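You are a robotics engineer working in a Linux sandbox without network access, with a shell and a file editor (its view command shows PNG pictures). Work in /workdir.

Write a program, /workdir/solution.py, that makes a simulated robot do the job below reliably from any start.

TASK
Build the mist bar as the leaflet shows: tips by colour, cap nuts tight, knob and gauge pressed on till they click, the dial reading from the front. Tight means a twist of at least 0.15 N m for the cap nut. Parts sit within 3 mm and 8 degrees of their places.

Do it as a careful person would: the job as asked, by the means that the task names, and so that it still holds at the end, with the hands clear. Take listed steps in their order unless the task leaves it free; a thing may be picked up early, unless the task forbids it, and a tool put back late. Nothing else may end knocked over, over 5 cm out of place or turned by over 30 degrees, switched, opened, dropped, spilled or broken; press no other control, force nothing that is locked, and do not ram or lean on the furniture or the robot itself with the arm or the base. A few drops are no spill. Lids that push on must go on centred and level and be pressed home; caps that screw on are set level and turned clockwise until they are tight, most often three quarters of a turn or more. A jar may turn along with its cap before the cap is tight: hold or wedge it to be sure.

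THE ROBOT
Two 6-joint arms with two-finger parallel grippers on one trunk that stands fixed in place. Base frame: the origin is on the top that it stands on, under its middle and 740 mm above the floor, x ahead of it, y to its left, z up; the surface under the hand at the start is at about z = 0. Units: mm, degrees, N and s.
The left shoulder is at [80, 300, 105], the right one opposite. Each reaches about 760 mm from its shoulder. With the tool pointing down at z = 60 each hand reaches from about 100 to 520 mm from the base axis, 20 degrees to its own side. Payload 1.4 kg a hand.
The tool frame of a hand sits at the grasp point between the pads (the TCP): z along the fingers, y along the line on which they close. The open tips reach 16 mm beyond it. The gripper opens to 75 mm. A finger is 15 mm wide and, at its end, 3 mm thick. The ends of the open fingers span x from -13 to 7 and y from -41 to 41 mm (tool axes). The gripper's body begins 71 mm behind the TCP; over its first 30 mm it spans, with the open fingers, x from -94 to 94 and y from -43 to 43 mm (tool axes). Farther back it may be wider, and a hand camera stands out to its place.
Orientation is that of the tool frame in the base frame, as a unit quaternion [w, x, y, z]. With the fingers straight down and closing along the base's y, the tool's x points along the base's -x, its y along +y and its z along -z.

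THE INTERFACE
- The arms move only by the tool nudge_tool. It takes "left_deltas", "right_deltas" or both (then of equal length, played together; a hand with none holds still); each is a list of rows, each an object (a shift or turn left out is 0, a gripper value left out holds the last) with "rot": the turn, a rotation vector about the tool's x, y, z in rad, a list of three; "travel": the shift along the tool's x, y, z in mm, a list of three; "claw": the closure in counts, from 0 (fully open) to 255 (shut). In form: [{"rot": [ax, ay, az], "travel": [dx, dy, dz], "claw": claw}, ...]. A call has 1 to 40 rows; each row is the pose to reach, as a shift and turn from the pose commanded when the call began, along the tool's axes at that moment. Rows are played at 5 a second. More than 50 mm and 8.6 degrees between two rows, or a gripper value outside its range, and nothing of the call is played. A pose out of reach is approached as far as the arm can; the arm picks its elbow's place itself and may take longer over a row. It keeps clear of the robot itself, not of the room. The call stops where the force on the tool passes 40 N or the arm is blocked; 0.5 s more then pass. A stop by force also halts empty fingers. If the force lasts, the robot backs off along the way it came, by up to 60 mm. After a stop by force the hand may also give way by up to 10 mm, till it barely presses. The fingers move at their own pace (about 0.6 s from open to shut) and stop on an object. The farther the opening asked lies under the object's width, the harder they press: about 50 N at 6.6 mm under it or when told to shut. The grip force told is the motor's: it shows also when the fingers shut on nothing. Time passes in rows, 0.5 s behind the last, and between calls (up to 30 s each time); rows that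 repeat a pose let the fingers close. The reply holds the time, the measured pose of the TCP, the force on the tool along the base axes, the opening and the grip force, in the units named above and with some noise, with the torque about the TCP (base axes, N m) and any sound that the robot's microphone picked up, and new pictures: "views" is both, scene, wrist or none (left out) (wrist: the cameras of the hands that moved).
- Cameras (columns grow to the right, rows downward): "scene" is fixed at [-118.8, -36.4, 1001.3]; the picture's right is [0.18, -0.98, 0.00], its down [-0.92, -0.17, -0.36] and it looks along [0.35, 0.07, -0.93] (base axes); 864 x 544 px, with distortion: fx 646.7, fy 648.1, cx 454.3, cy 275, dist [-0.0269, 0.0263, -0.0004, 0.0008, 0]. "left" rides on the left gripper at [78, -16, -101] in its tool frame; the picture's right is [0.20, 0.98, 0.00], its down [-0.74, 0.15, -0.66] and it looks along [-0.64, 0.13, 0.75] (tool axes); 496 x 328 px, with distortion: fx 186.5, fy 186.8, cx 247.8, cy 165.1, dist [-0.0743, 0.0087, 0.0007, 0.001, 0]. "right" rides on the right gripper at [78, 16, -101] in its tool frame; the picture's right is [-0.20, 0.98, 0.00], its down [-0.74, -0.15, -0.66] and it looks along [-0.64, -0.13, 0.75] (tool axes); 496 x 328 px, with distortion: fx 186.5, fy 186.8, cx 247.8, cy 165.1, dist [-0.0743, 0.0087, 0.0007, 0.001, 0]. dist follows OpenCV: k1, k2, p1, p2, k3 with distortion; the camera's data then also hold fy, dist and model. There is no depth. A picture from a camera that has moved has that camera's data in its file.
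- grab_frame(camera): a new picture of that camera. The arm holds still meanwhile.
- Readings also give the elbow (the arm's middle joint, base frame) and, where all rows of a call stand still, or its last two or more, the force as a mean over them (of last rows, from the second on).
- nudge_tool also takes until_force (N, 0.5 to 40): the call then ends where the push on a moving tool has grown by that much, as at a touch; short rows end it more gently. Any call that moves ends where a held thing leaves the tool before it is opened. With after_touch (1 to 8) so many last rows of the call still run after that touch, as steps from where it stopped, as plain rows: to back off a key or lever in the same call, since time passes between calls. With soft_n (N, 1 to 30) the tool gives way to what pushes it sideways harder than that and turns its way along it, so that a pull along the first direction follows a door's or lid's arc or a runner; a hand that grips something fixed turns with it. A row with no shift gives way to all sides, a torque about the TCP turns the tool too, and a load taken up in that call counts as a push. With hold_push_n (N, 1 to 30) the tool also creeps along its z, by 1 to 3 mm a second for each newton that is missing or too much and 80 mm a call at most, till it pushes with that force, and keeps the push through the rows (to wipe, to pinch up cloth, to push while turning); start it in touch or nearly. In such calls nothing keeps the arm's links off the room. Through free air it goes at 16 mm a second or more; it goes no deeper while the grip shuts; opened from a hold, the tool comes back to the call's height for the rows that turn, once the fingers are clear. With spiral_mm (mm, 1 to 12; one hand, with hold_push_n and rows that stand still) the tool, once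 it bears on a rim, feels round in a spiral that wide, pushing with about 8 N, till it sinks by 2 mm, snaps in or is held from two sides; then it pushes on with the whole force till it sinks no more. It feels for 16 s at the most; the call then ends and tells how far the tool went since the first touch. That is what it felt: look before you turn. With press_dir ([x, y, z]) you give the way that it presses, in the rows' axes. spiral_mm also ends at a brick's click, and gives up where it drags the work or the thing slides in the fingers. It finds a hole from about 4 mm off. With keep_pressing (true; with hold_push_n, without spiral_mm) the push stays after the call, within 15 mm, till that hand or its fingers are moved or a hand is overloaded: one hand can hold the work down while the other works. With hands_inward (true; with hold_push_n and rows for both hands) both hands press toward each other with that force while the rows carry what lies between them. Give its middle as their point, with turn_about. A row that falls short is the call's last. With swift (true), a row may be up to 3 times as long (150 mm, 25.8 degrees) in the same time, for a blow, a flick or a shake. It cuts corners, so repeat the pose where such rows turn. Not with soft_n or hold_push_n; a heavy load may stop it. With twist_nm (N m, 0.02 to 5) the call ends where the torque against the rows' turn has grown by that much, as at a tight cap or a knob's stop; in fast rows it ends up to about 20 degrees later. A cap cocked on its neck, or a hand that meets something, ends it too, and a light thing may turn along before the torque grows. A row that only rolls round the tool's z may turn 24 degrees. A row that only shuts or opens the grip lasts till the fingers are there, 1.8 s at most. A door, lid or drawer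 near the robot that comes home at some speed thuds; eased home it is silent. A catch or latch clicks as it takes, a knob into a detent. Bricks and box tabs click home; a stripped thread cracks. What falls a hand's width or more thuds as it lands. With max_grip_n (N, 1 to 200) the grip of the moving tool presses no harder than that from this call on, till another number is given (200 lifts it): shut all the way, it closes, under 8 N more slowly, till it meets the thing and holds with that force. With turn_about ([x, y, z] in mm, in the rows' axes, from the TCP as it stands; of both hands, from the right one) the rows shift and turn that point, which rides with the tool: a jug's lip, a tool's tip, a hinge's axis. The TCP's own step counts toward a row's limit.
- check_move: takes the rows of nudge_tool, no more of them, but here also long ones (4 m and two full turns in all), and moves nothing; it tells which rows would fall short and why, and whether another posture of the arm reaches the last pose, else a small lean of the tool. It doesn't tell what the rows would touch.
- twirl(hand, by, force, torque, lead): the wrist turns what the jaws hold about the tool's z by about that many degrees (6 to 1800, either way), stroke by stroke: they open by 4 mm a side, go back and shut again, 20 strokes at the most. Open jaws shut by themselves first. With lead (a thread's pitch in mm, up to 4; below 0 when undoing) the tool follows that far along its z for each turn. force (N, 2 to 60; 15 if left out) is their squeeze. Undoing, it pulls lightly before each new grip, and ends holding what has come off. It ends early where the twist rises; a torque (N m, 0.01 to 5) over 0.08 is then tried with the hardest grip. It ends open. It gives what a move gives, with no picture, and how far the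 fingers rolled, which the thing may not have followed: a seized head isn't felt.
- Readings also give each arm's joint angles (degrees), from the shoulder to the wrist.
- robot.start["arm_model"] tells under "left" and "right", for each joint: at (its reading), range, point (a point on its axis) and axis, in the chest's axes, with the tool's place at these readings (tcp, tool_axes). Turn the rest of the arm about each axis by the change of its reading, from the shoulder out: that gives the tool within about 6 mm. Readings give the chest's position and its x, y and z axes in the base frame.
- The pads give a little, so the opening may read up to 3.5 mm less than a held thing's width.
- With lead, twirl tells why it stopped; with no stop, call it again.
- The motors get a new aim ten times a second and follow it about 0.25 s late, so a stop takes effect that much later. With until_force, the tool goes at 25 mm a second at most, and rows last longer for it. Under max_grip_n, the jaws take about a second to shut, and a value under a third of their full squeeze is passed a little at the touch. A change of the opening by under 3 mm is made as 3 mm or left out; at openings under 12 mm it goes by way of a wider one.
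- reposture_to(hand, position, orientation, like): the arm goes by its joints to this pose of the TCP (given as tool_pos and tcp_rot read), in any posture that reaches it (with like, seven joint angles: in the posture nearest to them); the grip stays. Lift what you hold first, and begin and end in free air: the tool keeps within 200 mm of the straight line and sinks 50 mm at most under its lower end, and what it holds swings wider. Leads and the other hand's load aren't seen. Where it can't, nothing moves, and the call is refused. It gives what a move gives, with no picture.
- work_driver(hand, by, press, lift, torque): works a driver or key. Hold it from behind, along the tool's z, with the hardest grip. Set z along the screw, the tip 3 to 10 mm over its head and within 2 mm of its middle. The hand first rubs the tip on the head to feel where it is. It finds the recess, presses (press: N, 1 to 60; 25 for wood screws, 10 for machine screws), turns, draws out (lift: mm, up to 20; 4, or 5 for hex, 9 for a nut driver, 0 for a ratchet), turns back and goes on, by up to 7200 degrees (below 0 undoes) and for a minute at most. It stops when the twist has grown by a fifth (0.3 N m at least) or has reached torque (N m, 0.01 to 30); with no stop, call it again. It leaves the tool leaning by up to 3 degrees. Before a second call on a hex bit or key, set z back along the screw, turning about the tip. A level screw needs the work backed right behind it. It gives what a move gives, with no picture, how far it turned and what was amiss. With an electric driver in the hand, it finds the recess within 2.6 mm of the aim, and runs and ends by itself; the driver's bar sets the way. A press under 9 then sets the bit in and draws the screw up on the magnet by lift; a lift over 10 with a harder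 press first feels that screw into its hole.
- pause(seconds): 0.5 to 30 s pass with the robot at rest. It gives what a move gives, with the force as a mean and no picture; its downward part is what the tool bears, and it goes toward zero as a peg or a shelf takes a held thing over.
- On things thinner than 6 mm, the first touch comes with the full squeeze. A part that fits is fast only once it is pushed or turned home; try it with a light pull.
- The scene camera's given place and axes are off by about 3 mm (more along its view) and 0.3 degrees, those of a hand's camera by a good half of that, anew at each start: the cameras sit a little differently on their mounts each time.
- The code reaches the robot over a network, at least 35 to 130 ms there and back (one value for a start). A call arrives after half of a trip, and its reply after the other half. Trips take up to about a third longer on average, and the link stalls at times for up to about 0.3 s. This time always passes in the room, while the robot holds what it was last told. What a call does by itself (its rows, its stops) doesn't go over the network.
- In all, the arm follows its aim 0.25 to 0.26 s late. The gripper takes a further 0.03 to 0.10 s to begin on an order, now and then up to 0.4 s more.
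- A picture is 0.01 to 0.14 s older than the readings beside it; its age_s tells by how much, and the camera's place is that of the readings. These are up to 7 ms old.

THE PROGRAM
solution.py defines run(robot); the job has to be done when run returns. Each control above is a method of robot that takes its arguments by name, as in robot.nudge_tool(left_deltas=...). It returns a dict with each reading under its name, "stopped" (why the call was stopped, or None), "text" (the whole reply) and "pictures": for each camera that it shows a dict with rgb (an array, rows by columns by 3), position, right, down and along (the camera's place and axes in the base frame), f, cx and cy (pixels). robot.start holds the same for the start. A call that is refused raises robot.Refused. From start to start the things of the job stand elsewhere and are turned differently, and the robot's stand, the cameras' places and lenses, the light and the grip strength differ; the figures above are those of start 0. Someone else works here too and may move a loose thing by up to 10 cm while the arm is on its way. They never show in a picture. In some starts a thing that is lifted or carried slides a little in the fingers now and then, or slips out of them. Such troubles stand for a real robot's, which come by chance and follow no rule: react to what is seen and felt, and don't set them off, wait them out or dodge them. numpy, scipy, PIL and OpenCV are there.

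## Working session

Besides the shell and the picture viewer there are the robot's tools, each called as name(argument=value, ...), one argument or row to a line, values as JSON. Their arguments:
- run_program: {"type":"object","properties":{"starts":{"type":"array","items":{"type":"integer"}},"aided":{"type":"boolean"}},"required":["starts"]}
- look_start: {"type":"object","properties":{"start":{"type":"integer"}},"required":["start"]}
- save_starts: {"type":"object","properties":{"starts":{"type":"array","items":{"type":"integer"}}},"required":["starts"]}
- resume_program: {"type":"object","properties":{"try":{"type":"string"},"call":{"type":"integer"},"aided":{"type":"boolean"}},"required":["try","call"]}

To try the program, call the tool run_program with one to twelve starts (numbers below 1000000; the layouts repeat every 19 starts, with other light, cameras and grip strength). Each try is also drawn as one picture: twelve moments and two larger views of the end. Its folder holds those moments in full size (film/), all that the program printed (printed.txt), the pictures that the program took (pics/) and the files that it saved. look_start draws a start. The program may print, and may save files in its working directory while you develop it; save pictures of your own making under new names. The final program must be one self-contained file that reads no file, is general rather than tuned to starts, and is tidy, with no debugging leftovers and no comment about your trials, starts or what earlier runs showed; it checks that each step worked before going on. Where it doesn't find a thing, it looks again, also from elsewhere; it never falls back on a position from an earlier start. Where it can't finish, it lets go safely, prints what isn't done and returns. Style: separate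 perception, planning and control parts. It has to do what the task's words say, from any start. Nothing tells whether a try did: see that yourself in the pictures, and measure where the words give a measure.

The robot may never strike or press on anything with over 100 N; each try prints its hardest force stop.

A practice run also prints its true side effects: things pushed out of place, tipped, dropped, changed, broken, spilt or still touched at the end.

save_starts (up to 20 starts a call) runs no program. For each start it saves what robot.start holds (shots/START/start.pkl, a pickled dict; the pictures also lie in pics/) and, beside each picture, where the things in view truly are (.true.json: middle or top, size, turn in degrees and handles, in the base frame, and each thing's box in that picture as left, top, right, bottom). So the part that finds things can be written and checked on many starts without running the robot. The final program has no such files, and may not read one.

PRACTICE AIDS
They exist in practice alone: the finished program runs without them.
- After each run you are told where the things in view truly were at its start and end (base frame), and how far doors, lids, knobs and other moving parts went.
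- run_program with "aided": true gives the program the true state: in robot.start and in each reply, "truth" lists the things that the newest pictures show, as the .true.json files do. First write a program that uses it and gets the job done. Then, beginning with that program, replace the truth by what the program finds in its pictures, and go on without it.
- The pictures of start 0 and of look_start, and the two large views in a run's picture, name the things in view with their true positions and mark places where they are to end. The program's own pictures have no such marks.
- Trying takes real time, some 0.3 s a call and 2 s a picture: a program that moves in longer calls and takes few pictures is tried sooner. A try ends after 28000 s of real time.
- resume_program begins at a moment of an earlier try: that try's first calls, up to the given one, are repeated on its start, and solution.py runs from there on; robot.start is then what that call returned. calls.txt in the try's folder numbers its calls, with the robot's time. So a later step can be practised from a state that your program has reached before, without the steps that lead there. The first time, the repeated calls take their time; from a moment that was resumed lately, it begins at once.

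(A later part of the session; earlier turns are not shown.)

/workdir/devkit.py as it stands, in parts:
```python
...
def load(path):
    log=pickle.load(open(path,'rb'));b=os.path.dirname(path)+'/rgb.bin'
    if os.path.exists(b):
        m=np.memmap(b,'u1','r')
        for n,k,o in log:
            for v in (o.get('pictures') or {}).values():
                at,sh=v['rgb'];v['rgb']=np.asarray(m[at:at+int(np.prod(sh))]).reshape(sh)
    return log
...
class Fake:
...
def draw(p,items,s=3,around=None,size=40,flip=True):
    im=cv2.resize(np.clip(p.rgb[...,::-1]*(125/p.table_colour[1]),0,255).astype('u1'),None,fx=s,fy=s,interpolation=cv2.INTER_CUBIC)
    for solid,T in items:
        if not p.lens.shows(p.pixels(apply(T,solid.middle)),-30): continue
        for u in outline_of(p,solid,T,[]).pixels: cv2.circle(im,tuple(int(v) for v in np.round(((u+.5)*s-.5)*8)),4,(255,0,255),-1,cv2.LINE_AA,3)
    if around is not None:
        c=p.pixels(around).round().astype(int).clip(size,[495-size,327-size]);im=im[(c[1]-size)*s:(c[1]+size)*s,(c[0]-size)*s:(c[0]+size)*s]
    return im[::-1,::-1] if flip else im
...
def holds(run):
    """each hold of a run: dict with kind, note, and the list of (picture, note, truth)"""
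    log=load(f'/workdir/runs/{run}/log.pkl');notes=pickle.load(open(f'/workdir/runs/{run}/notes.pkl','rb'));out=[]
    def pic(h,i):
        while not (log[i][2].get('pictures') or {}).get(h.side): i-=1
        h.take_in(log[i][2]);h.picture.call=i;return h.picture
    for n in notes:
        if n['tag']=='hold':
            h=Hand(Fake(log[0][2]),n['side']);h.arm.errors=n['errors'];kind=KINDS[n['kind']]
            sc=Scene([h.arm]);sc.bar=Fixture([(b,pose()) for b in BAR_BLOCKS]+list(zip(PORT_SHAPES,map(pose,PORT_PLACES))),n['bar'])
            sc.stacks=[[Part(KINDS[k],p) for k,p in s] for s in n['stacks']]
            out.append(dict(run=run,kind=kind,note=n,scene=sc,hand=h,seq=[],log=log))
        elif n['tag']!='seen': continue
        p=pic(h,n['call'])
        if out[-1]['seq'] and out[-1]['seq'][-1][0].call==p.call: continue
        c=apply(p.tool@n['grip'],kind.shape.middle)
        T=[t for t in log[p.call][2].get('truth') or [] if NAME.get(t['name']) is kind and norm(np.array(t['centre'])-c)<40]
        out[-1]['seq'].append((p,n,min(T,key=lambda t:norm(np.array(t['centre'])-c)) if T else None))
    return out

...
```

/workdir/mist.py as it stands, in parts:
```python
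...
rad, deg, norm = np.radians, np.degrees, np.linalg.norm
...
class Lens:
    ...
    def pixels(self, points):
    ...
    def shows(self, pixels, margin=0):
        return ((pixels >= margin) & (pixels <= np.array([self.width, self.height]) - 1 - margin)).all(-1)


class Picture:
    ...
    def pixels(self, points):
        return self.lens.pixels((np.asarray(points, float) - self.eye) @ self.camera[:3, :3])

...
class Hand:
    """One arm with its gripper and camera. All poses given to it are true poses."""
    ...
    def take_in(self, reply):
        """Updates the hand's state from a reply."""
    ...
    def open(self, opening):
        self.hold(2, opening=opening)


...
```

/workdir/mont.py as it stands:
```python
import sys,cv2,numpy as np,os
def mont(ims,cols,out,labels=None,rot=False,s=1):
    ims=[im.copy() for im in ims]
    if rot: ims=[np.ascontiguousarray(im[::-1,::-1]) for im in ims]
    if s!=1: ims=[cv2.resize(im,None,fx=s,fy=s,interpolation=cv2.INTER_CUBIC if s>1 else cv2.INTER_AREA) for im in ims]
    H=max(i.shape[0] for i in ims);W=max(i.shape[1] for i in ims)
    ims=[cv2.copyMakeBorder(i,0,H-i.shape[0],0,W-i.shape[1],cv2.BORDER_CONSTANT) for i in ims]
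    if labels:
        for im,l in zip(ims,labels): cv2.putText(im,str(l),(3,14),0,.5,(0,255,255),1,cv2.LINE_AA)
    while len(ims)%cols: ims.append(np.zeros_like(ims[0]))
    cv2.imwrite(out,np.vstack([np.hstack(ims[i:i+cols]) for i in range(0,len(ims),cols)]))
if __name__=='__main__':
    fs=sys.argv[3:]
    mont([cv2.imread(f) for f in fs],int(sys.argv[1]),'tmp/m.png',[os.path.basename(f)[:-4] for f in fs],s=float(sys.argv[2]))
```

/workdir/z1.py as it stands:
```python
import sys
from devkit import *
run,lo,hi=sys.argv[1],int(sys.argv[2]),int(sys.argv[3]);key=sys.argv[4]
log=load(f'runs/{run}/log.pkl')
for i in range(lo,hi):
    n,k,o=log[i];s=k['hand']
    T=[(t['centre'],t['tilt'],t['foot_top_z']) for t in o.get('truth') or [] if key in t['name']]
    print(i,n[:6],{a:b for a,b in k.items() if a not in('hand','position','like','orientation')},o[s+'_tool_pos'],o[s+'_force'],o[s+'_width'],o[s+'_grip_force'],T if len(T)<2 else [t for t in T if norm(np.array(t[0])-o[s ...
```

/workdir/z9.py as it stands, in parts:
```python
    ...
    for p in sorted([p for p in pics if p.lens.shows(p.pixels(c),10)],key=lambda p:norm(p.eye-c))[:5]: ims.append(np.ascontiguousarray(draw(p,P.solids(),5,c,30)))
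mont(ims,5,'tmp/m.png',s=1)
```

run_program(
  starts=[4,6,7,8,11,16],
  aided=true,
)

```text
start 4: the program crashed; ended at 3170 s after 1300 calls; force stops 0; side effects: mist gauge is still touched; picture: runs/029_start4/film.png
truly, at the start (base frame, mm): green strainer middle [166.0, -16.0, 18.0], turned 154.0 degrees; red spray tip middle [285.0, -338.0, 13.0], turned -60.0 degrees; yellow spray tip middle [232.0, -261.0, 13.0], turned -101.0 degrees; green strainer middle [101.0, 19.0, 18.0], turned 72.0 degrees; black seal middle [232.0, 85.0, 14.0], turned -90.0 degrees; blue spray tip middle [257.0, -290.0, 13.0], turned -60.0 degrees; brass valve spool middle [176.0, -226.0, 7.0], turned -91.0 degrees; cap nut middle [257.0, -1.0, 13.0], turned -85.0 degrees; cap nut middle [271.0, -58.0, 13.0], turned -109.0 degrees; cap nut middle [213.0, -58.0, 13.0], turned -73.0 degrees; orange valve knob middle [282.0, 307.0, 9.0], turned 5.0 degrees; pressure gauge middle [329.0, -294.0, 23.0], turned -60.0 degrees; tip board middle [284.0, -274.0, 7.0], turned -60.0 degrees; strainer board middle [258.0, 140.0, 9.0], turned -90.0 degrees; leaflet middle [600.0, -57.0, 133.0], turned -91.0 degrees
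truly, at the end (base frame, mm): black seal middle [377.0, -120.0, 55.0], turned -126.0 degrees; red spray tip middle [377.0, 0.0, 66.0], turned -3.0 degrees; yellow spray tip middle [377.0, -61.0, 66.0], turned -119.0 degrees; green strainer middle [377.0, -120.0, 44.0], turned 103.0 degrees; blue spray tip middle [377.0, -120.0, 66.0], turned 30.0 degrees; cap nut middle [377.0, -60.0, 51.0], turned -159.0 degrees; cap nut middle [85.0, 26.0, 13.0], turned -92.0 degrees; cap nut middle [377.0, 0.0, 51.0], turned -161.0 degrees; orange valve knob middle [377.0, 65.0, 57.0], turned -71.0 degrees; pressure gauge middle [376.0, -187.0, 72.0], turned -88.0 degrees; tip board middle [284.0, -274.0, 7.0], turned -60.0 degrees; leaflet middle [600.0, -57.0, 133.0], turned -91.0 degrees; strainer board middle [258.0, 140.0, 9.0], turned -90.0 degrees
ach far enough.
Not done: the cap nut on port 3 from the left.
Trying again, as the left hand does not reach far enough.
Trying again, as the right hand does not reach far enough.
Trying again, as the right hand does not reach far enough.
Not done: the cap nut on port 4 from the left.
Traceback (most recent call last):
  File "solution.py", line 6, in run
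    try: mist.run(r)
         ~~~~~~~~^^^
  File "/workdir/mist.py", line 2275, in run
    if port not in blocked and do_step(worker, kind, port):
                               ~~~~~~~^^^^^^^^^^^^^^^^^^^^
  File "/workdir/mist.py", line 2250, in do_step
    fitted_now = try_move(worker, move, port) if move else False
                 ~~~~~~~~^^^^^^^^^^^^^^^^^^^^
  File "/workdir/mist.py", line 2234, in try_move
    handler.install(port)
    ~~~~~~~~~~~~~~~^^^^^^
  File "/workdir/mist.py", line 2199, in install
    elif not any(self.engage(port) for _ in range(2)):
             ~~~^^^^^^^^^^^^^^^^^^^^^^^^^^^^^^^^^^^^^
  File "/workdir/mist.py", line 2199, in <genexpr>
    elif not any(self.engage(port) for _ in range(2)):
                 ~~~~~~~~~~~^^^^^^
  File "/workdir/mist.py", line 2103, in engage
    self.touch_down(port, np.array([0, 4.0]), 1.0)
    ~~~~~~~~~~~~~~~^^^^^^^^^^^^^^^^^^^^^^^^^^^^^^^
  File "/workdir/mist.py", line 2084, in touch_down
    hand.inch(foot, across + (miss[2] + self.HOVER) * Z_AXIS, SHOULDER + WRIST, look=True)
    ~~~~~~~~~^^^^^^^^^^^^^^^^^^^^^^^^^^^^^^^^^^^^^^^^^^^^^^^^^^^^^^^^^^^^^^^^^^^^^^^^^^^^^
  File "/workdir/mist.py", line 1764, in inch
    self.play([aim - way * (1 - row / rows) for row in range(1, rows + 1)], **options)
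    ~~~~~~~~~^^^^^^^^^^^^^^^^^^^^^^^^^^^^^^^^^^^^^^^^^^^^^^^^^^^^^^^^^^^^^^^^^^^^^^^^^
  File "/workdir/mist.py", line 1691, in play
    self.send(self.robot.nudge_tool, **{self.side + "_deltas": rows}, views=views, **options)
    ~~~~~~~~~^^^^^^^^^^^^^^^^^^^^^^^^^^^^^^^^^^^^^^^^^^^^^^^^^^^^^^^^^^^^^^^^^^^^^^^^^^^^^^^^
  File "/workdir/mist.py", line 1664, in send
    self.take_in(control(**arguments))
                 ~~~~~~~^^^^^^^^^^^^^
  File "/workdir/devkit.py", line 19, in f
    if len(s.log)>Dev.cap: raise SystemError('too many calls')
                           ^^^^^^^^^^^^^^^^^^^^^^^^^^^^^^^^^^^
SystemError: too many calls

start 6: the program ran to its end; ended at 1575 s after 856 calls; force stops 0; side effects: none; picture: runs/029_start6/film.png
truly, at the start (base frame, mm): green strainer middle [219.0, 121.0, 18.0], turned -95.0 degrees; black seal middle [174.0, 294.0, 14.0], turned -68.0 degrees; red spray tip middle [187.0, -241.0, 13.0], turned -101.0 degrees; green strainer middle [413.0, 38.0, 18.0], turned -81.0 degrees; yellow spray tip middle [180.0, -31.0, 9.0], turned -100.0 degrees; green strainer middle [253.0, 95.0, 18.0], turned 175.0 degrees; blue spray tip middle [197.0, -187.0, 13.0], turned -101.0 degrees; brass valve spool middle [235.0, -84.0, 7.0], turned -11.0 degrees; cap nut middle [294.0, 94.0, 13.0], turned -87.0 degrees; cap nut middle [237.0, 39.0, 13.0], turned -72.0 degrees; cap nut middle [291.0, -59.0, 13.0], turned -107.0 degrees; orange valve knob middle [360.0, 413.0, 9.0], turned -179.0 degrees; pressure gauge middle [249.0, -237.0, 23.0], turned -101.0 degrees; strainer board middle [219.0, 253.0, 9.0], turned -68.0 degrees; tip board middle [229.0, -193.0, 7.0], turned -101.0 degrees; leaflet middle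 [560.0, 137.0, 133.0], turned -85.0 degrees
truly, at the end (base frame, mm): red spray tip middle [376.0, 100.0, 66.0], turned -13.0 degrees; yellow spray tip middle [377.0, 40.0, 66.0], turned -163.0 degrees; blue spray tip middle [377.0, -21.0, 66.0], turned -21.0 degrees; cap nut middle [377.0, 40.0, 51.0], turned 176.0 degrees; cap nut middle [377.0, 100.0, 51.0], turned -92.0 degrees; cap nut middle [377.0, -20.0, 51.0], turned -87.0 degrees; orange valve knob middle [377.0, 165.0, 57.0], turned 135.0 degrees; pressure gauge middle [377.0, -85.0, 53.0], turned -89.0 degrees; strainer board middle [219.0, 253.0, 9.0], turned -68.0 degrees; tip board middle [229.0, -193.0, 7.0], turned -101.0 degrees; leaflet middle [560.0, 137.0, 133.0], turned -85.0 degrees
Trying again, as the fingers did not close on the seal.
Trying again, as the fingers did not close on the seal.
Trying again, as the cap nut is not where it was.

start 7: the program ran to its end; ended at 1611 s after 889 calls; force stops 0; side effects: none; picture: runs/029_start7/film.png
truly, at the start (base frame, mm): green strainer middle [107.0, 180.0, 18.0], turned -64.0 degrees; red spray tip middle [319.0, -384.0, 13.0], turned -112.0 degrees; green strainer middle [362.0, 184.0, 18.0], turned -144.0 degrees; yellow spray tip middle [211.0, -136.0, 9.0], turned 85.0 degrees; green strainer middle [82.0, 113.0, 18.0], turned -75.0 degrees; blue spray tip middle [355.0, -333.0, 13.0], turned -68.0 degrees; brass valve spool middle [221.0, -239.0, 19.0], turned -146.0 degrees; cap nut middle [295.0, -1.0, 13.0], turned -99.0 degrees; cap nut middle [270.0, -59.0, 13.0], turned 16.0 degrees; cap nut middle [296.0, -198.0, 13.0], turned -112.0 degrees; orange valve knob middle [427.0, 153.0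, 9.0], turned 162.0 degrees; pressure gauge middle [381.0, -393.0, 23.0], turned -112.0 degrees; tip board middle [369.0, -345.0, 7.0], turned -112.0 degrees; strainer board middle [258.0, 140.0, 9.0], turned -90.0 degrees; leaflet middle [609.0, 18.0, 133.0], turned -90.0 degrees
truly, at the end (base frame, mm): red spray tip middle [377.0, 0.0, 66.0], turned -56.0 degrees; yellow spray tip middle [377.0, -60.0, 66.0], turned 65.0 degrees; blue spray tip middle [377.0, -120.0, 66.0], turned -71.0 degrees; cap nut middle [377.0, -60.0, 51.0], turned -162.0 degrees; cap nut middle [377.0, 0.0, 51.0], turned -65.0 degrees; cap nut middle [377.0, -120.0, 51.0], turned -124.0 degrees; orange valve knob middle [377.0, 65.0, 57.0], turned 147.0 degrees; pressure gauge middle [377.0, -185.0, 53.0], turned -93.0 degrees; tip board middle [369.0, -345.0, 7.0], turned -112.0 degrees; strainer board middle [258.0, 140.0, 9.0], turned -90.0 degrees
Trying again, as the strainer jams.
Trying again, as the left hand does not reach far enough.
Trying again, as the seal has slipped out of the fingers.

start 8: the program ran to its end; ended at 1137 s after 692 calls; force stops 0; side effects: none; picture: runs/029_start8/film.png
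truly, at the start (base frame, mm): green strainer middle [469.0, 177.0, 18.0], turned -158.0 degrees; red spray tip middle [228.0, -423.0, 13.0], turned -100.0 degrees; yellow spray tip middle [234.0, -297.0, 13.0], turned 76.0 degrees; green strainer middle [366.0, 161.0, 18.0], turned 31.0 degrees; blue spray tip middle [227.0, -355.0, 13.0], turned -165.0 degrees; brass valve spool middle [273.0, -75.0, 19.0], turned 56.0 degrees; cap nut middle [180.0, -43.0, 13.0], turned -85.0 degrees; cap nut middle [232.0, -229.0, 13.0], turned 95.0 degrees; cap nut middle [224.0, -142.0, 13.0], turned -87.0 degrees; orange valve knob middle [400.0, 78.0, 9.0], turned -121.0 degrees; pressure gauge middle [290.0, -419.0, 23.0], turned -100.0 degrees; tip board middle [269.0, -374.0, 7.0], turned -100.0 degrees; leaflet middle [564.0, -186.0, 133.0], turned -88.0 degrees; strainer board middle [225.0, 98.0, 9.0], turned -95.0 degrees
truly, at the end (base frame, mm): red spray tip middle [327.0, -50.0, 66.0], turned 22.0 degrees; yellow spray tip middle [327.0, -110.0, 66.0], turned 130.0 degrees; blue spray tip middle [326.0, -170.0, 66.0], turned -107.0 degrees; cap nut middle [327.0, -170.0, 51.0], turned -162.0 degrees; cap nut middle [327.0, -110.0, 51.0], turned 100.0 degrees; cap nut middle [327.0, -50.0, 51.0], turned -78.0 degrees; orange valve knob middle [327.0, 15.0, 57.0], turned -76.0 degrees; pressure gauge middle [327.0, -235.0, 53.0], turned -88.0 degrees; tip board middle [269.0, -374.0, 7.0], turned -100.0 degrees; strainer board middle [225.0, 98.0, 9.0], turned -95.0 degrees; leaflet middle [564.0, -186.0, 133.0], turned -88.0 degrees

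start 11: the program ran to its end; ended at 2262 s after 1043 calls; force stops 0; side effects: none; picture: runs/029_start11/film.png
truly, at the start (base frame, mm): green strainer middle [173.0, 456.0, 18.0], turned 79.0 degrees; black seal middle [242.0, 508.0, 14.0], turned -88.0 degrees; red spray tip middle [77.0, 101.0, 13.0], turned -110.0 degrees; green strainer middle [416.0, 314.0, 18.0], turned 137.0 degrees; black seal middle [245.0, 453.0, 14.0], turned -88.0 degrees; yellow spray tip middle [115.0, 204.0, 13.0], turned -110.0 degrees; green strainer middle [302.0, 309.0, 18.0], turned 96.0 degrees; black seal middle [247.0, 398.0, 14.0], turned -88.0 degrees; blue spray tip middle [93.0, 140.0, 13.0], turned 11.0 degrees; brass valve spool middle [281.0, -41.0, 19.0], turned 169.0 degrees; cap nut middle [212.0, 319.0, 13.0], turned -75.0 degrees; cap nut middle [282.0, 247.0, 13.0], turned -100.0 degrees; cap nut middle [289.0, 188.0, 13.0], turned -57.0 degrees; orange valve knob middle [389.0, 567.0, 9.0], turned 23.0 degrees; pressure gauge middle [139.0, 94.0, 23.0], turned -110.0 degrees; strainer board middle [271.0, 454.0, 9.0], turned -88.0 degrees
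truly, at the end (base frame, mm): red spray tip middle [377.0, 300.0, 66.0], turned -84.0 degrees; yellow spray tip middle [376.0, 240.0, 66.0], turned -143.0 degrees; cap nut middle [377.0, 180.0, 51.0], turned 177.0 degrees; cap nut middle [377.0, 240.0, 51.0], turned -126.0 degrees; cap nut middle [377.0, 300.0, 51.0], turned -86.0 degrees; orange valve knob middle [377.0, 365.0, 57.0], turned -28.0 degrees; pressure gauge middle [274.0, 79.0, 20.0], turned -50.0 degrees; strainer board middle [270.0, 454.0, 9.0], turned -88.0 degrees; tip board middle [126.0, 141.0, 7.0], turned -110.0 degrees; leaflet middle [587.0, 366.0, 133.0], turned -84.0 degrees
Trying again, as the left hand does not reach far enough.
Trying again, as the left hand was stopped in row 6 (left hand): the held thing left the tool; the commanded pose is now the measured one.
Trying again, as the fingers did not close on the gauge.
Trying again, as the gauge is not where it was.
Not done: the gauge on port 5 from the left.

start 16: the program ran to its end; ended at 1149 s after 686 calls; force stops 0; side effects: none; picture: runs/029_start16/film.png
truly, at the start (base frame, mm): green strainer middle [395.0, 123.0, 18.0], turned 84.0 degrees; black seal middle [154.0, 238.0, 14.0], turned -95.0 degrees; red spray tip middle [180.0, -275.0, 13.0], turned -88.0 degrees; green strainer middle [92.0, -76.0, 18.0], turned -159.0 degrees; black seal middle [149.0, 183.0, 14.0], turned -95.0 degrees; yellow spray tip middle [161.0, -69.0, 9.0], turned 72.0 degrees; black seal middle [144.0, 129.0, 14.0], turned -95.0 degrees; blue spray tip middle [198.0, -237.0, 13.0], turned 92.0 degrees; brass valve spool middle [324.0, -225.0, 19.0], turned -30.0 degrees; cap nut middle [171.0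, 46.0, 13.0], turned -114.0 degrees; cap nut middle [191.0, -15.0, 13.0], turned -83.0 degrees; cap nut middle [255.0, -51.0, 13.0], turned -91.0 degrees; orange valve knob middle [298.0, 239.0, 9.0], turned 119.0 degrees; pressure gauge middle [240.0, -258.0, 23.0], turned -88.0 degrees; tip board middle [210.0, -219.0, 7.0], turned -88.0 degrees; strainer board middle [175.0, 181.0, 9.0], turned -95.0 degrees
truly, at the end (base frame, mm): yellow spray tip middle [327.0, -10.0, 66.0], turned -22.0 degrees; blue spray tip middle [327.0, -70.0, 66.0], turned 163.0 degrees; cap nut middle [327.0, -10.0, 51.0], turned 156.0 degrees; cap nut middle [327.0, 50.0, 51.0], turned -94.0 degrees; cap nut middle [327.0, -70.0, 51.0], turned -131.0 degrees; orange valve knob middle [327.0, 115.0, 57.0], turned 89.0 degrees; pressure gauge middle [327.0, -135.0, 53.0], turned -85.0 degrees; tip board middle [210.0, -219.0, 7.0], turned -88.0 degrees; strainer board middle [175.0, 181.0, 9.0], turned -95.0 degrees
```

```bash
cd /workdir; cat > tr.sh <<'E'
#!/bin/bash
# troubles with the move they belong to; $1 = run glob, $2 = lines of context
for d in runs/$1; do echo "== $d $(grep -a '^sightings' $d/log.txt)"; grep -v "torque grew" $d/log.txt | awk -v n=${2:-1} '/^[a-z ]+ [0-4] (left|right)/{m=$0} {b[NR]=$0} /TROUBLE|NO MOVE/{print m; for(i=NR-n;i<=NR;i++) print "    " b[i]}' | cut -c1-${3:-190}; done
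E
chmod +x tr.sh; ./tr.sh "029_start4" 1 230 | head -48
```

```text
== runs/029_start4 sightings [29, 29] bar yaw -0.2
cap nut 2 right 60/10 0/10 cost 1.3 [255.87  -1.34  12.35] -> [376.12 -60.7   37.5 ] call 392
      STOP stopped in row 15 (right hand): the held thing left the tool; the commanded pose is now th 482
    TROUBLE the right hand was stopped in row 15 (right hand): the held thing left the tool; the commanded pose is now the measured one 482
cap nut 2 right 45/10 -30/10 cost 2.5 [270.58 -57.5   12.35] -> [376.12 -60.7   37.5 ] call 511
      depth -11.2 T(-0.4 -0.8 -1.2) t0 z38-63
    TROUBLE the cap nut does not drop onto its thread 530
cap nut 2 right 60/10 30/10 cost 3.8 [238.45 -18.38  12.35] -> [376.12 -60.7   37.5 ] call 573
      depth -11.0 T(-1.3 0.2 -1.6) t0 z38-63
    TROUBLE the cap nut does not drop onto its thread 592
cap nut 2 left -75/20 -90/20 cost 4.3 [205.45 -35.96  12.35] -> [376.12 -60.7   37.5 ] call 629
      depth -11.6 T(-0.6 -3.3 -2.3) t0 z38-63
    TROUBLE the cap nut does not drop onto its thread 648
cap nut 2 right 75/10 0/10 cost 6.3 [174.2  -30.09  12.35] -> [376.12 -60.7   37.5 ] call 688
      depth -11.7 T(-1.2 -1.1 -1.3) t0 z38-63
    TROUBLE the cap nut does not drop onto its thread 712
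cap nut 2 left -105/20 -90/20 cost 7.4 [142.54 -18.82  12.35] -> [376.12 -60.7   37.5 ] call 751
       track 0.00 (0.0 0.0 0.0) T?
    TROUBLE the cap nut is not where it was 756
cap nut 2 left -105/20 -90/20 cost 7.4 [142.54 -18.82  12.35] -> [376.12 -60.7   37.5 ] call 751
    LOOK AGAIN 761
    NO MOVE cap nut [(array([83.76, 25.89, 12.35]), array([0., 0., 1.])), (array([  82.99, -360.68,   15.7 ]), array([0., 1., 0.]))]
cap nut 2 right -90/-39 60/51 cost 0.3 [  76.07 -379.62   15.7 ] -> [208. -32.   0.] call 813
      REACH 28.133257407609594 ["right hand out of reach, approached as far as the arm can: row 3 (row 3: the arm would meet the robot's body; short by 9.0 mm and 2.0 degrees)"] 818
    TROUBLE the right hand does not reach far enough 819
cap nut 2 right -90/-39 60/51 cost 0.3 [  76.07 -379.62   15.7 ] -> [208. -32.   0.] call 813
    LOOK AGAIN 824
    NO MOVE cap nut [(array([83.14, 26.11, 12.35]), array([0., 0., 1.])), (array([ 414.45, -135.06,   15.7 ]), array([ 0.99, -0.14,  0.  ]))]
cap nut 2 right -90/-39 60/51 cost 0.3 [  76.07 -379.62   15.7 ] -> [208. -32.   0.] call 813
    LOOK AGAIN 849
    NO MOVE cap nut [(array([83.88, 25.8 , 12.35]), array([0., 0., 1.])), (array([ 82.9 , 231.04,  15.7 ]), array([-1., -0.,  0.]))]
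cap nut 2 right -90/-39 60/51 cost 0.3 [  76.07 -379.62   15.7 ] -> [208. -32.   0.] call 813
    LOOK AGAIN 872
    NO MOVE cap nut [(array([83.71, 26.02, 12.35]), array([0., 0., 1.])), (array([  78.49, -372.74,   12.35]), array([0., 0., 1.]))]
cap nut 3 left 89/-39 -60/51 cost 0.2 [ 77.1  379.55  15.7 ] -> [208. -16.   0.] call 924
      REACH 35.317874281812486 ["left hand out of reach, approached as far as the arm can: row 3 (row 3: the arm would meet the robot's body; short by 15.0 mm and 3.0 degrees)"] 929
    TROUBLE the left hand does not reach far enough 930
cap nut 3 left 89/-39 -60/51 cost 0.2 [ 77.1  379.55  15.7 ] -> [208. -16.   0.] call 924
    LOOK AGAIN 935
    NO MOVE cap nut [(array([83.24, 26.02, 12.35]), array([0., 0., 1.])), (array([ 414.16, -134.28,   15.7 ]), array([ 1.  , -0.04,  0.  ]))]
cap nut 3 left 89/-39 -60/51 cost 0.2 [ 77.1  379.55  15.7 ] -> [208. -16.   0.] call 924
    LOOK AGAIN 959
    NO MOVE cap nut [(array([84.25, 25.8 , 12.35]), array([0., 0., 1.])), (array([  82.56, -232.49,   15.7 ]), array([-1.  ,  0.01,  0.  ]))]
cap nut 3 left 89/-39 -60/51 cost 0.2 [ 77.1  379.55  15.7 ] -> [208. -16.   0.] call 924
    LOOK AGAIN 982
    NO MOVE cap nut [(array([83.72, 26.01, 12.35]), array([0., 0., 1.])), (array([  83.2 , -362.22,   15.7 ]), array([0.02, 1.  , 0.  ]))]
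cap nut 3 right -92/-39 -135/-39 cost 3.4 [  76.93 -378.53   15.7 ] -> [ 151.27 -520.73   15.7 ] call 1034
      REACH 27.870961215984405 ["right hand out of reach, approached as far as the arm can: row 3 (row 3: the arm would meet the robot's body; short by 9.0 mm and 2.0 degrees)"] 1039
```

```bash
cd /workdir; grep -v "slip?" runs/029_start4/log.txt | awk '/^cap nut 2 right 60\/10 0/{f=1} f' | head -40 | grep -v track | cut -c1-150; python z1.py 029_start4 474 488 nut | cut -c1-200; cat > za.py <<'E'
import sys
from devkit import *
# pictures of calls lo..hi that show point
run,lo,hi=sys.argv[1],int(sys.argv[2]),int(sys.argv[3]);c=np.array(eval(sys.argv[4]),float);N=int(sys.argv[5]);items=eval(sys.argv[6]) if len(sys.argv)>6 else []
log=load(f'runs/{run}/log.pkl');H={s:Hand(Fake(log[0][2]),s) for s in('left','right')}
for n in pickle.load(open(f'runs/{run}/notes.pkl','rb')):
    if 'scene' in n: H[n['side']].arm.errors=n['errors']
got=[]
for i in range(lo,hi):
    n,k,o=log[i];h=H[k['hand']];h.take_in(o);p=h.picture
    if p and p.lens.shows(p.pixels(c),10): got.append((norm(p.eye-c),p,i))
ims=[]
for d,p,i in sorted(got,key=lambda g:g[0])[:N]:
    im=np.ascontiguousarray(draw(p,items,4,c,36));cv2.putText(im,'%d d%d'%(i,d),(3,18),0,.6,(0,255,255),1,cv2.LINE_AA);ims.append(im)
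mont(ims,5,'tmp/m.png',s=1)
E
python za.py 029_start4 484 511 "(376.1,-60.7,50)" 5 "[(NUT.shape,pose((376.1,-60.7,37.5)))]"; grep -A8 "LOOK AGAIN 48" runs/029_start4/log.txt | cut -c1-100
```

```text
cap nut 2 right 60/10 0/10 cost 1.3 [255.87  -1.34  12.35] -> [376.12 -60.7   37.5 ] call 392
  take tries 3 miss [0.22 0.06 0.31]
  closed 31.3 mid [ 0.98 -0.19 15.93] T(1.0 -0.6 0.6) t0 z0-25
  carry 0/10 406
  depth 7.8 T(-1.2 -0.5 2.1) t0 z43-68
  stroke 0 [373.13 -59.62  69.38] 0/10 T(-0.4 0.4 5.5) t0 z43-68 yaw 150 
  stroke 11 [373.45 -60.01  68.88] 1/10 T(-0.4 0.4 1.5) t0 z39-64 yaw -103 
  STOP stopped in row 11 (right hand): the torque grew by the amount asked; the commanded pose is 477
   turned 55 0.08 yaw -158
  stroke 12 [375.44 -60.88  69.18] 33/10 T(-0.1 0.6 1.5) t0 z38-63 yaw -158 
  STOP stopped in row 15 (right hand): the held thing left the tool; the commanded pose is now th 482
TROUBLE the right hand was stopped in row 15 (right hand): the held thing left the tool; the commanded pose is now the measured one 482
LOOK AGAIN 487
cap nut 2 right 45/10 -30/10 cost 2.5 [270.58 -57.5   12.35] -> [376.12 -60.7   37.5 ] call 511
  take tries 1 miss [ 0.2   0.14 -0.67]
  closed 31.1 mid [ 1.04 -0.21 17.24] T(0.8 -0.3 0.6) t0 z0-25
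  carry -30/10 523
  depth -11.2 T(-0.4 -0.8 -1.2) t0 z38-63
TROUBLE the cap nut does not drop onto its thread 530
  carry 60/16 538
  put down 1.54 [0. 0. 1.] T(0.9 0.2 0.6) t0 z0-25
LOOK AGAIN 546
cap nut 2 right 60/10 30/10 cost 3.8 [238.45 -18.38  12.35] -> [376.12 -60.7   37.5 ] call 573
  take tries 1 miss [ 0.15 -0.08 -0.26]
  closed 30.9 mid [-0.1  -0.21 16.49] T(0.7 0.0 0.6) t0 z0-25
  carry 30/10 585
  depth -11.0 T(-1.3 0.2 -1.6) t0 z38-63
TROUBLE the cap nut does not drop onto its thread 592
  carry 60/10 597
474 nudge_ {'views': 'none'} [375.9, -63.0, 69.9] [0.7, 0.1, -0.3] 41.2 0.0 [([377.0, -60.0, 51.0], 0, [39.0, 64.0])] 
475 nudge_ {'views': 'none', 'max_grip_n': 45} [375.8, -64.1, 69.8] [2.0, 1.6, 0.8] 30.2 43.0 [([377.0, -60.0, 51.0], 0, [39.0, 64.0])] 
476 nudge_ {'views': 'none', 'twist_nm': 0.25} [375.7, -61.4, 69.8] [0.7, 0.8, -0.2] 30.4 44.2 [([377.0, -60.0, 51.0], 0, [38.0, 63.0])] 
477 nudge_ {'views': 'none'} [375.7, -61.5, 69.7] [1.1, 0.8, 0.4] 30.4 44.4 [([377.0, -60.0, 51.0], 0, [38.0, 63.0])] 
478 nudge_ {'views': 'none'} [375.8, -61.1, 69.5] [1.2, 0.0, 0.7] 40.3 0.1 [([377.0, -60.0, 51.0], 0, [38.0, 63.0])] 
479 nudge_ {'views': 'none'} [375.4, -64.6, 70.1] [-0.2, -0.9, -1.1] 40.3 0.2 [([377.0, -60.0, 51.0], 0, [38.0, 63.0])] 
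480 nudge_ {'views': 'none', 'max_grip_n': 45} [375.9, -66.1, 69.1] [-4.6, -4.0, 0.1] 30.7 44.9 [([377.0, -60.0, 51.0], 0, [38.0, 63.0])] 
481 nudge_ {'views': 'none', 'twist_nm': 0.25} [401.3, -52.5, 71.9] [0.4, -0.6, -0.8] 0.0 37.7 [([377.0, -60.0, 51.0], 0, [38.0, 63.0])] 
482 nudge_ {'views': 'none'} [399.0, -53.9, 71.6] [-0.3, 0.1, -0.8] 0.0 37.6 [([377.0, -60.0, 51.0], 0, [38.0, 63.0])] 
483 nudge_ {'views': 'none'} [397.0, -56.0, 71.0] [-5.9, -3.2, -1.9] 0.0 37.6 [([377.0, -60.0, 51.0], 0, [38.0, 63.0])] 
484 nudge_ {'views': 'none'} [396.5, -55.7, 71.7] [0.3, -0.8, 0.3] 34.0 0.0 [([377.0, -60.0, 51.0], 0, [38.0, 63.0])] 
485 nudge_ {'views': 'none'} [396.8, -55.8, 71.7] [0.8, -0.3, 0.4] 39.9 0.0 [([377.0, -60.0, 51.0], 0, [38.0, 63.0])] 
486 nudge_ {'views': 'wrist'} [391.0, -59.9, 94.3] [-3.8, -2.3, -3.6] 39.9 0.2 [([377.0, -60.0, 51.0], 0, [38.0, 63.0])] 
487 nudge_ {'views': 'none'} [384.3, -62.4, 103.1] [-0.8, -0.4, -0.7] 39.9 0.1 [([377.0, -60.0, 51.0], 0, [38.0, 63.0])] 
LOOK AGAIN 487
cap nut 2 right 45/10 -30/10 cost 2.5 [270.58 -57.5   12.35] -> [376.12 -60.7   37.5 ] call 511
   track 1.45 (-0.9 1.0 -0.0) T(1.7 -0.6 0.6) t0 z0-25
   track 1.55 (0.1 -0.3 0.0) T(1.4 -0.4 0.6) t0 z0-25
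   track 1.49 (0.3 -0.5 0.0) T(0.8 -0.3 0.6) t0 z0-25
  take tries 1 miss [ 0.2   0.14 -0.67]
  closed 31.1 mid [ 1.04 -0.21 17.24] T(0.8 -0.3 0.6) t0 z0-25
   slip? 1.50/1.50 [-0.56 -0.11  0.89] 0 T(-0.1 -0.3 1.0) t1 z28-54
   slip? 1.41/1.41 [-0.39 -0.06  0.48] 0 T(-0.9 1.4 1.9) t0 z90-115
```

View /workdir/tmp/m.png

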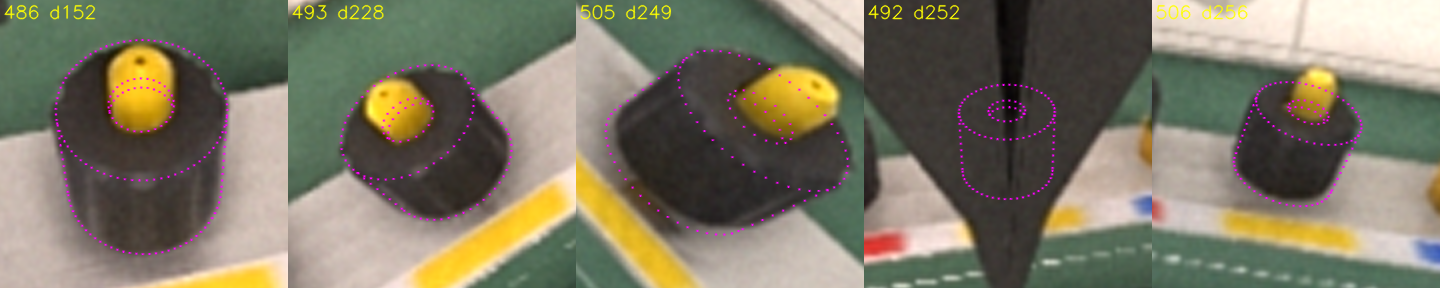

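```bash
cd /workdir; ./tr.sh "029_start[67]" 2 200; ./tr.sh "029_start11" 2 200 | head -24; grep -h -A1 "turned" runs/029*/log.txt | grep -v "^--" | awk '/turned/{t=$2} /stroke/{printf "%s:%s ",$2,t}'; grep -h "snapped\|^sightings" runs/029*/log.txt | tr '\n' ';'
```

```text
== runs/029_start6 sightings [32, 26] bar yaw -0.2
seal 1 left 15/0 -30/0 cost 1.1 [194.57 242.85  13.85] -> [376.47  98.51  53.  ] call 118
       track 1.38 (-0.6 0.6 -0.0) T(2.5 0.8 -1.9) t0 z12-16
      take tries 3 miss [0.19 0.3  0.06]
    TROUBLE the fingers did not close on the seal 130
seal 3 left -75/10 -45/10 cost 3.7 [194.42 242.74  13.85] -> [376.07 -21.49  53.  ] call 225
       track 1.59 (-0.9 0.0 -0.0) T(0.2 -0.4 -2.0) t0 z12-16
      take tries 1 miss [-0.07  0.74 -0.2 ]
    TROUBLE the fingers did not close on the seal 234
cap nut 2 left -45/10 -90/10 cost 1.2 [293.34  93.22  12.35] -> [376.27  38.51  37.5 ] call 492
       track 1.36 (0.5 -0.2 0.0) T(0.4 1.3 0.6) t0 z0-25
       track 0.00 (0.0 0.0 0.0) T?
    TROUBLE the cap nut is not where it was 497
== runs/029_start7 sightings [28, 30] bar yaw -0.1
strainer 2 right 0/-10 120/-10 cost 4.0 [ 78.69 111.9   17.4 ] -> [376.48 -60.85  26.  ] call 55
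       hover 4 (-0.7 0.8 -1.9) lean 1 T(1.2 1.2 0.7) t4 z49-87
      peck 4.5 [3.1, 2.5, 0.7]
    TROUBLE the strainer jams 106
strainer 3 left 0/30 -45/30 cost 10.9 [105.25 178.9   17.4 ] -> [ 376.58 -120.85   26.  ] call 169
       track 1.44 (0.8 -0.4 0.0) T(-1.9 1.9 0.6) t0 z0-36
      REACH 30.63372368551342 ["left hand out of reach, approached as far as the arm can: row 1 (row 1: the arm would meet the robot's body; short by 3.0 mm and 0.0 degrees)"] 178
    TROUBLE the left hand does not reach far enough 179
seal 3 right 45/20 30/20 cost 5.0 [230.67 194.18  13.85] -> [ 376.58 -120.85   53.  ] call 329
      take tries 4 miss [ 0.32 -0.73  0.06]
      closed 18.8 mid [ 1.59 -1.39 15.85] T(2.7 2.1 -3.1) t4 z11-17
    TROUBLE the seal has slipped out of the fingers 342
== runs/029_start11 sightings [27, 14] bar yaw -0.2
yellow tip 2 left -120/0 0/0 cost 5.0 [112.8  205.34  12.89] -> [375.92 240.35  57.  ] call 242
       track 1.54 (-0.1 -0.1 -0.0) T(1.5 0.2 0.1) t0 z4-22
      REACH 27.496783724750372 ["left hand out of reach, approached as far as the arm can: row 2 (row 2: the arm would meet the robot's body; short by 6.0 mm and 0.0 degrees)"] 249
    TROUBLE the left hand does not reach far enough 250
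gauge 4 left -59/0 -30/0 cost 0.0 [137.34  94.59  22.75] -> [375.95 115.35  34.  ] call 785
       slip? 1.34/1.34 [ 0.42 -0.12 -0.67] -0 T(1.0 -2.2 -0.1) t1 z32-71
      STOP stopped in row 6 (left hand): the held thing left the tool; the commanded pose is now the  796
    TROUBLE the left hand was stopped in row 6 (left hand): the held thing left the tool; the commanded pose is now the measured one 796
gauge 4 left -59/0 -30/0 cost 0.0 [137.34  94.59  22.75] -> [375.95 115.35  34.  ] call 785
    TROUBLE the left hand was stopped in row 6 (left hand): the held thing left the tool; the commanded pose is now the measured one 796
    LOOK AGAIN 801
    NO MOVE gauge [(array([476.77, 524.66,  23.28]), array([-0.67, -0.48,  0.56]))]
gauge 4 left -59/0 -30/0 cost 0.0 [137.34  94.59  22.75] -> [375.95 115.35  34.  ] call 785
    NO MOVE gauge [(array([476.77, 524.66,  23.28]), array([-0.67, -0.48,  0.56]))]
    LOOK AGAIN 825
    NO MOVE gauge [(array([471.99, 545.82,  23.26]), array([-0.59, -0.58,  0.56]))]
gauge 4 left -59/0 -30/0 cost 0.0 [137.34  94.59  22.75] -> [375.95 115.35  34.  ] call 785
    NO MOVE gauge [(array([471.99, 545.82,  23.26]), array([-0.59, -0.58,  0.56]))]
    LOOK AGAIN 845
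    NO MOVE gauge [(array([474.93, 545.49,  21.78]), array([-0.47, -0.69,  0.56]))]
gauge 4 right 59/46 90/-10 cost 0.1 [358.08 100.71  47.61] -> [224. -16.   0.] call 886
       track 0.85 (-0.2 0.0 -0.0) T? old
      take tries 3 miss [-0.46  0.04 -0.2 ]
12:-29 13:-2 12:-35 13:-5 12:-24 13:-2 12:-21 13:-3 12:37 13:7 12:25 13:1 12:51 13:-1 12:55 12:-32 13:-1 11:-40 13:-29 14:-1 12:41 13:2 12:45 13:47 14:49 15:1 12:39 13:15 12:38 13:2 12:36 13:2 12:36 13:1 12:31 13:2 sightings [27, 14] bar yaw -0.2;  snapped before 23 yaw -28;sightings [32, 26] bar yaw -0.1;  snapped before 27 yaw 89;  snapped before 23 yaw -85;sightings [29, 29] bar yaw -0.2;  snapped before 27 yaw -71;sightings [32, 26] bar yaw -0.2;  snapped before 27 yaw 135;  snapped before 23 yaw -89;sightings [28, 30] bar yaw -0.1;  snapped before 27 yaw 147;  snapped before 23 yaw -94;sightings [21, 27] bar yaw -0.3;  snapped before 27 yaw -76;  snapped before 23 yaw -88;
```

```bash
cd /workdir; ls; wc -l src/*; cat build.sh; cat ed.py
```

```text
__pycache__
bak
build.sh
cal0.py
crop.py
dev0.py
dev_solution.py
devkit.py
e1.py
ed.py
final.py
kin0.py
lab.py
lastpics.py
mist.py
mont.py
pics
rep.py
runs
shots
solution.py
src
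start0
t1.py
t10.py
t11.py
t12.py
t13.py
t14.py
t15.py
t16.py
t17.py
t18.py
t2.py
t3.py
t4.py
t5.py
t6.py
t7.py
t8.py
t9.py
tmp
tr.sh
u1.py
u10.py
u11.py
u2.py
u3.py
u4.py
u5.py
u6.py
u7.py
u8.py
u9.py
v1.py
v2.py
v3.py
v4.py
v5.py
vis0.py
w1.py
w2.py
w3.py
w4.py
w5.py
w6.py
x1.py
x2.py
x3.py
x4.py
x5.py
x6.py
x7.py
x8.py
y1.py
y2.py
y3.py
y4.py
z1.py
z2.py
z3.py
z4.py
z5.py
z6.py
z7.py
z8.py
z9.py
za.py
   249 src/a_geometry.py
   222 src/b_models.py
   289 src/c_pictures.py
   152 src/d_calibration.py
   431 src/e_things.py
   268 src/f_planning.py
   179 src/g_control.py
    94 src/h_skills.py
   321 src/i_handling.py
    75 src/j_job.py
  2280 total
#!/bin/bash
cd /workdir && cat src/[a-z]_*.py > mist.py && grep -v '#DEV' mist.py > final.py
def edit(p,*pairs):
    p=p if '/' in p or p.endswith('.py') else __import__('glob').glob(f'/workdir/src/{p}_*.py')[0]
    s=open(p).read()
    for a,b in pairs:
        if isinstance(a,tuple):
            assert s.count(a[0])==1,(p,a[0],s.count(a[0]))
            i=s.index(a[0]);j=s.index(a[1],i) if a[1] else len(s);s=s[:i]+b+s[j:]
        else:
            assert s.count(a)==1,(p,a,s.count(a))
            s=s.replace(a,b)
    open(p,'w').write(s)
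```

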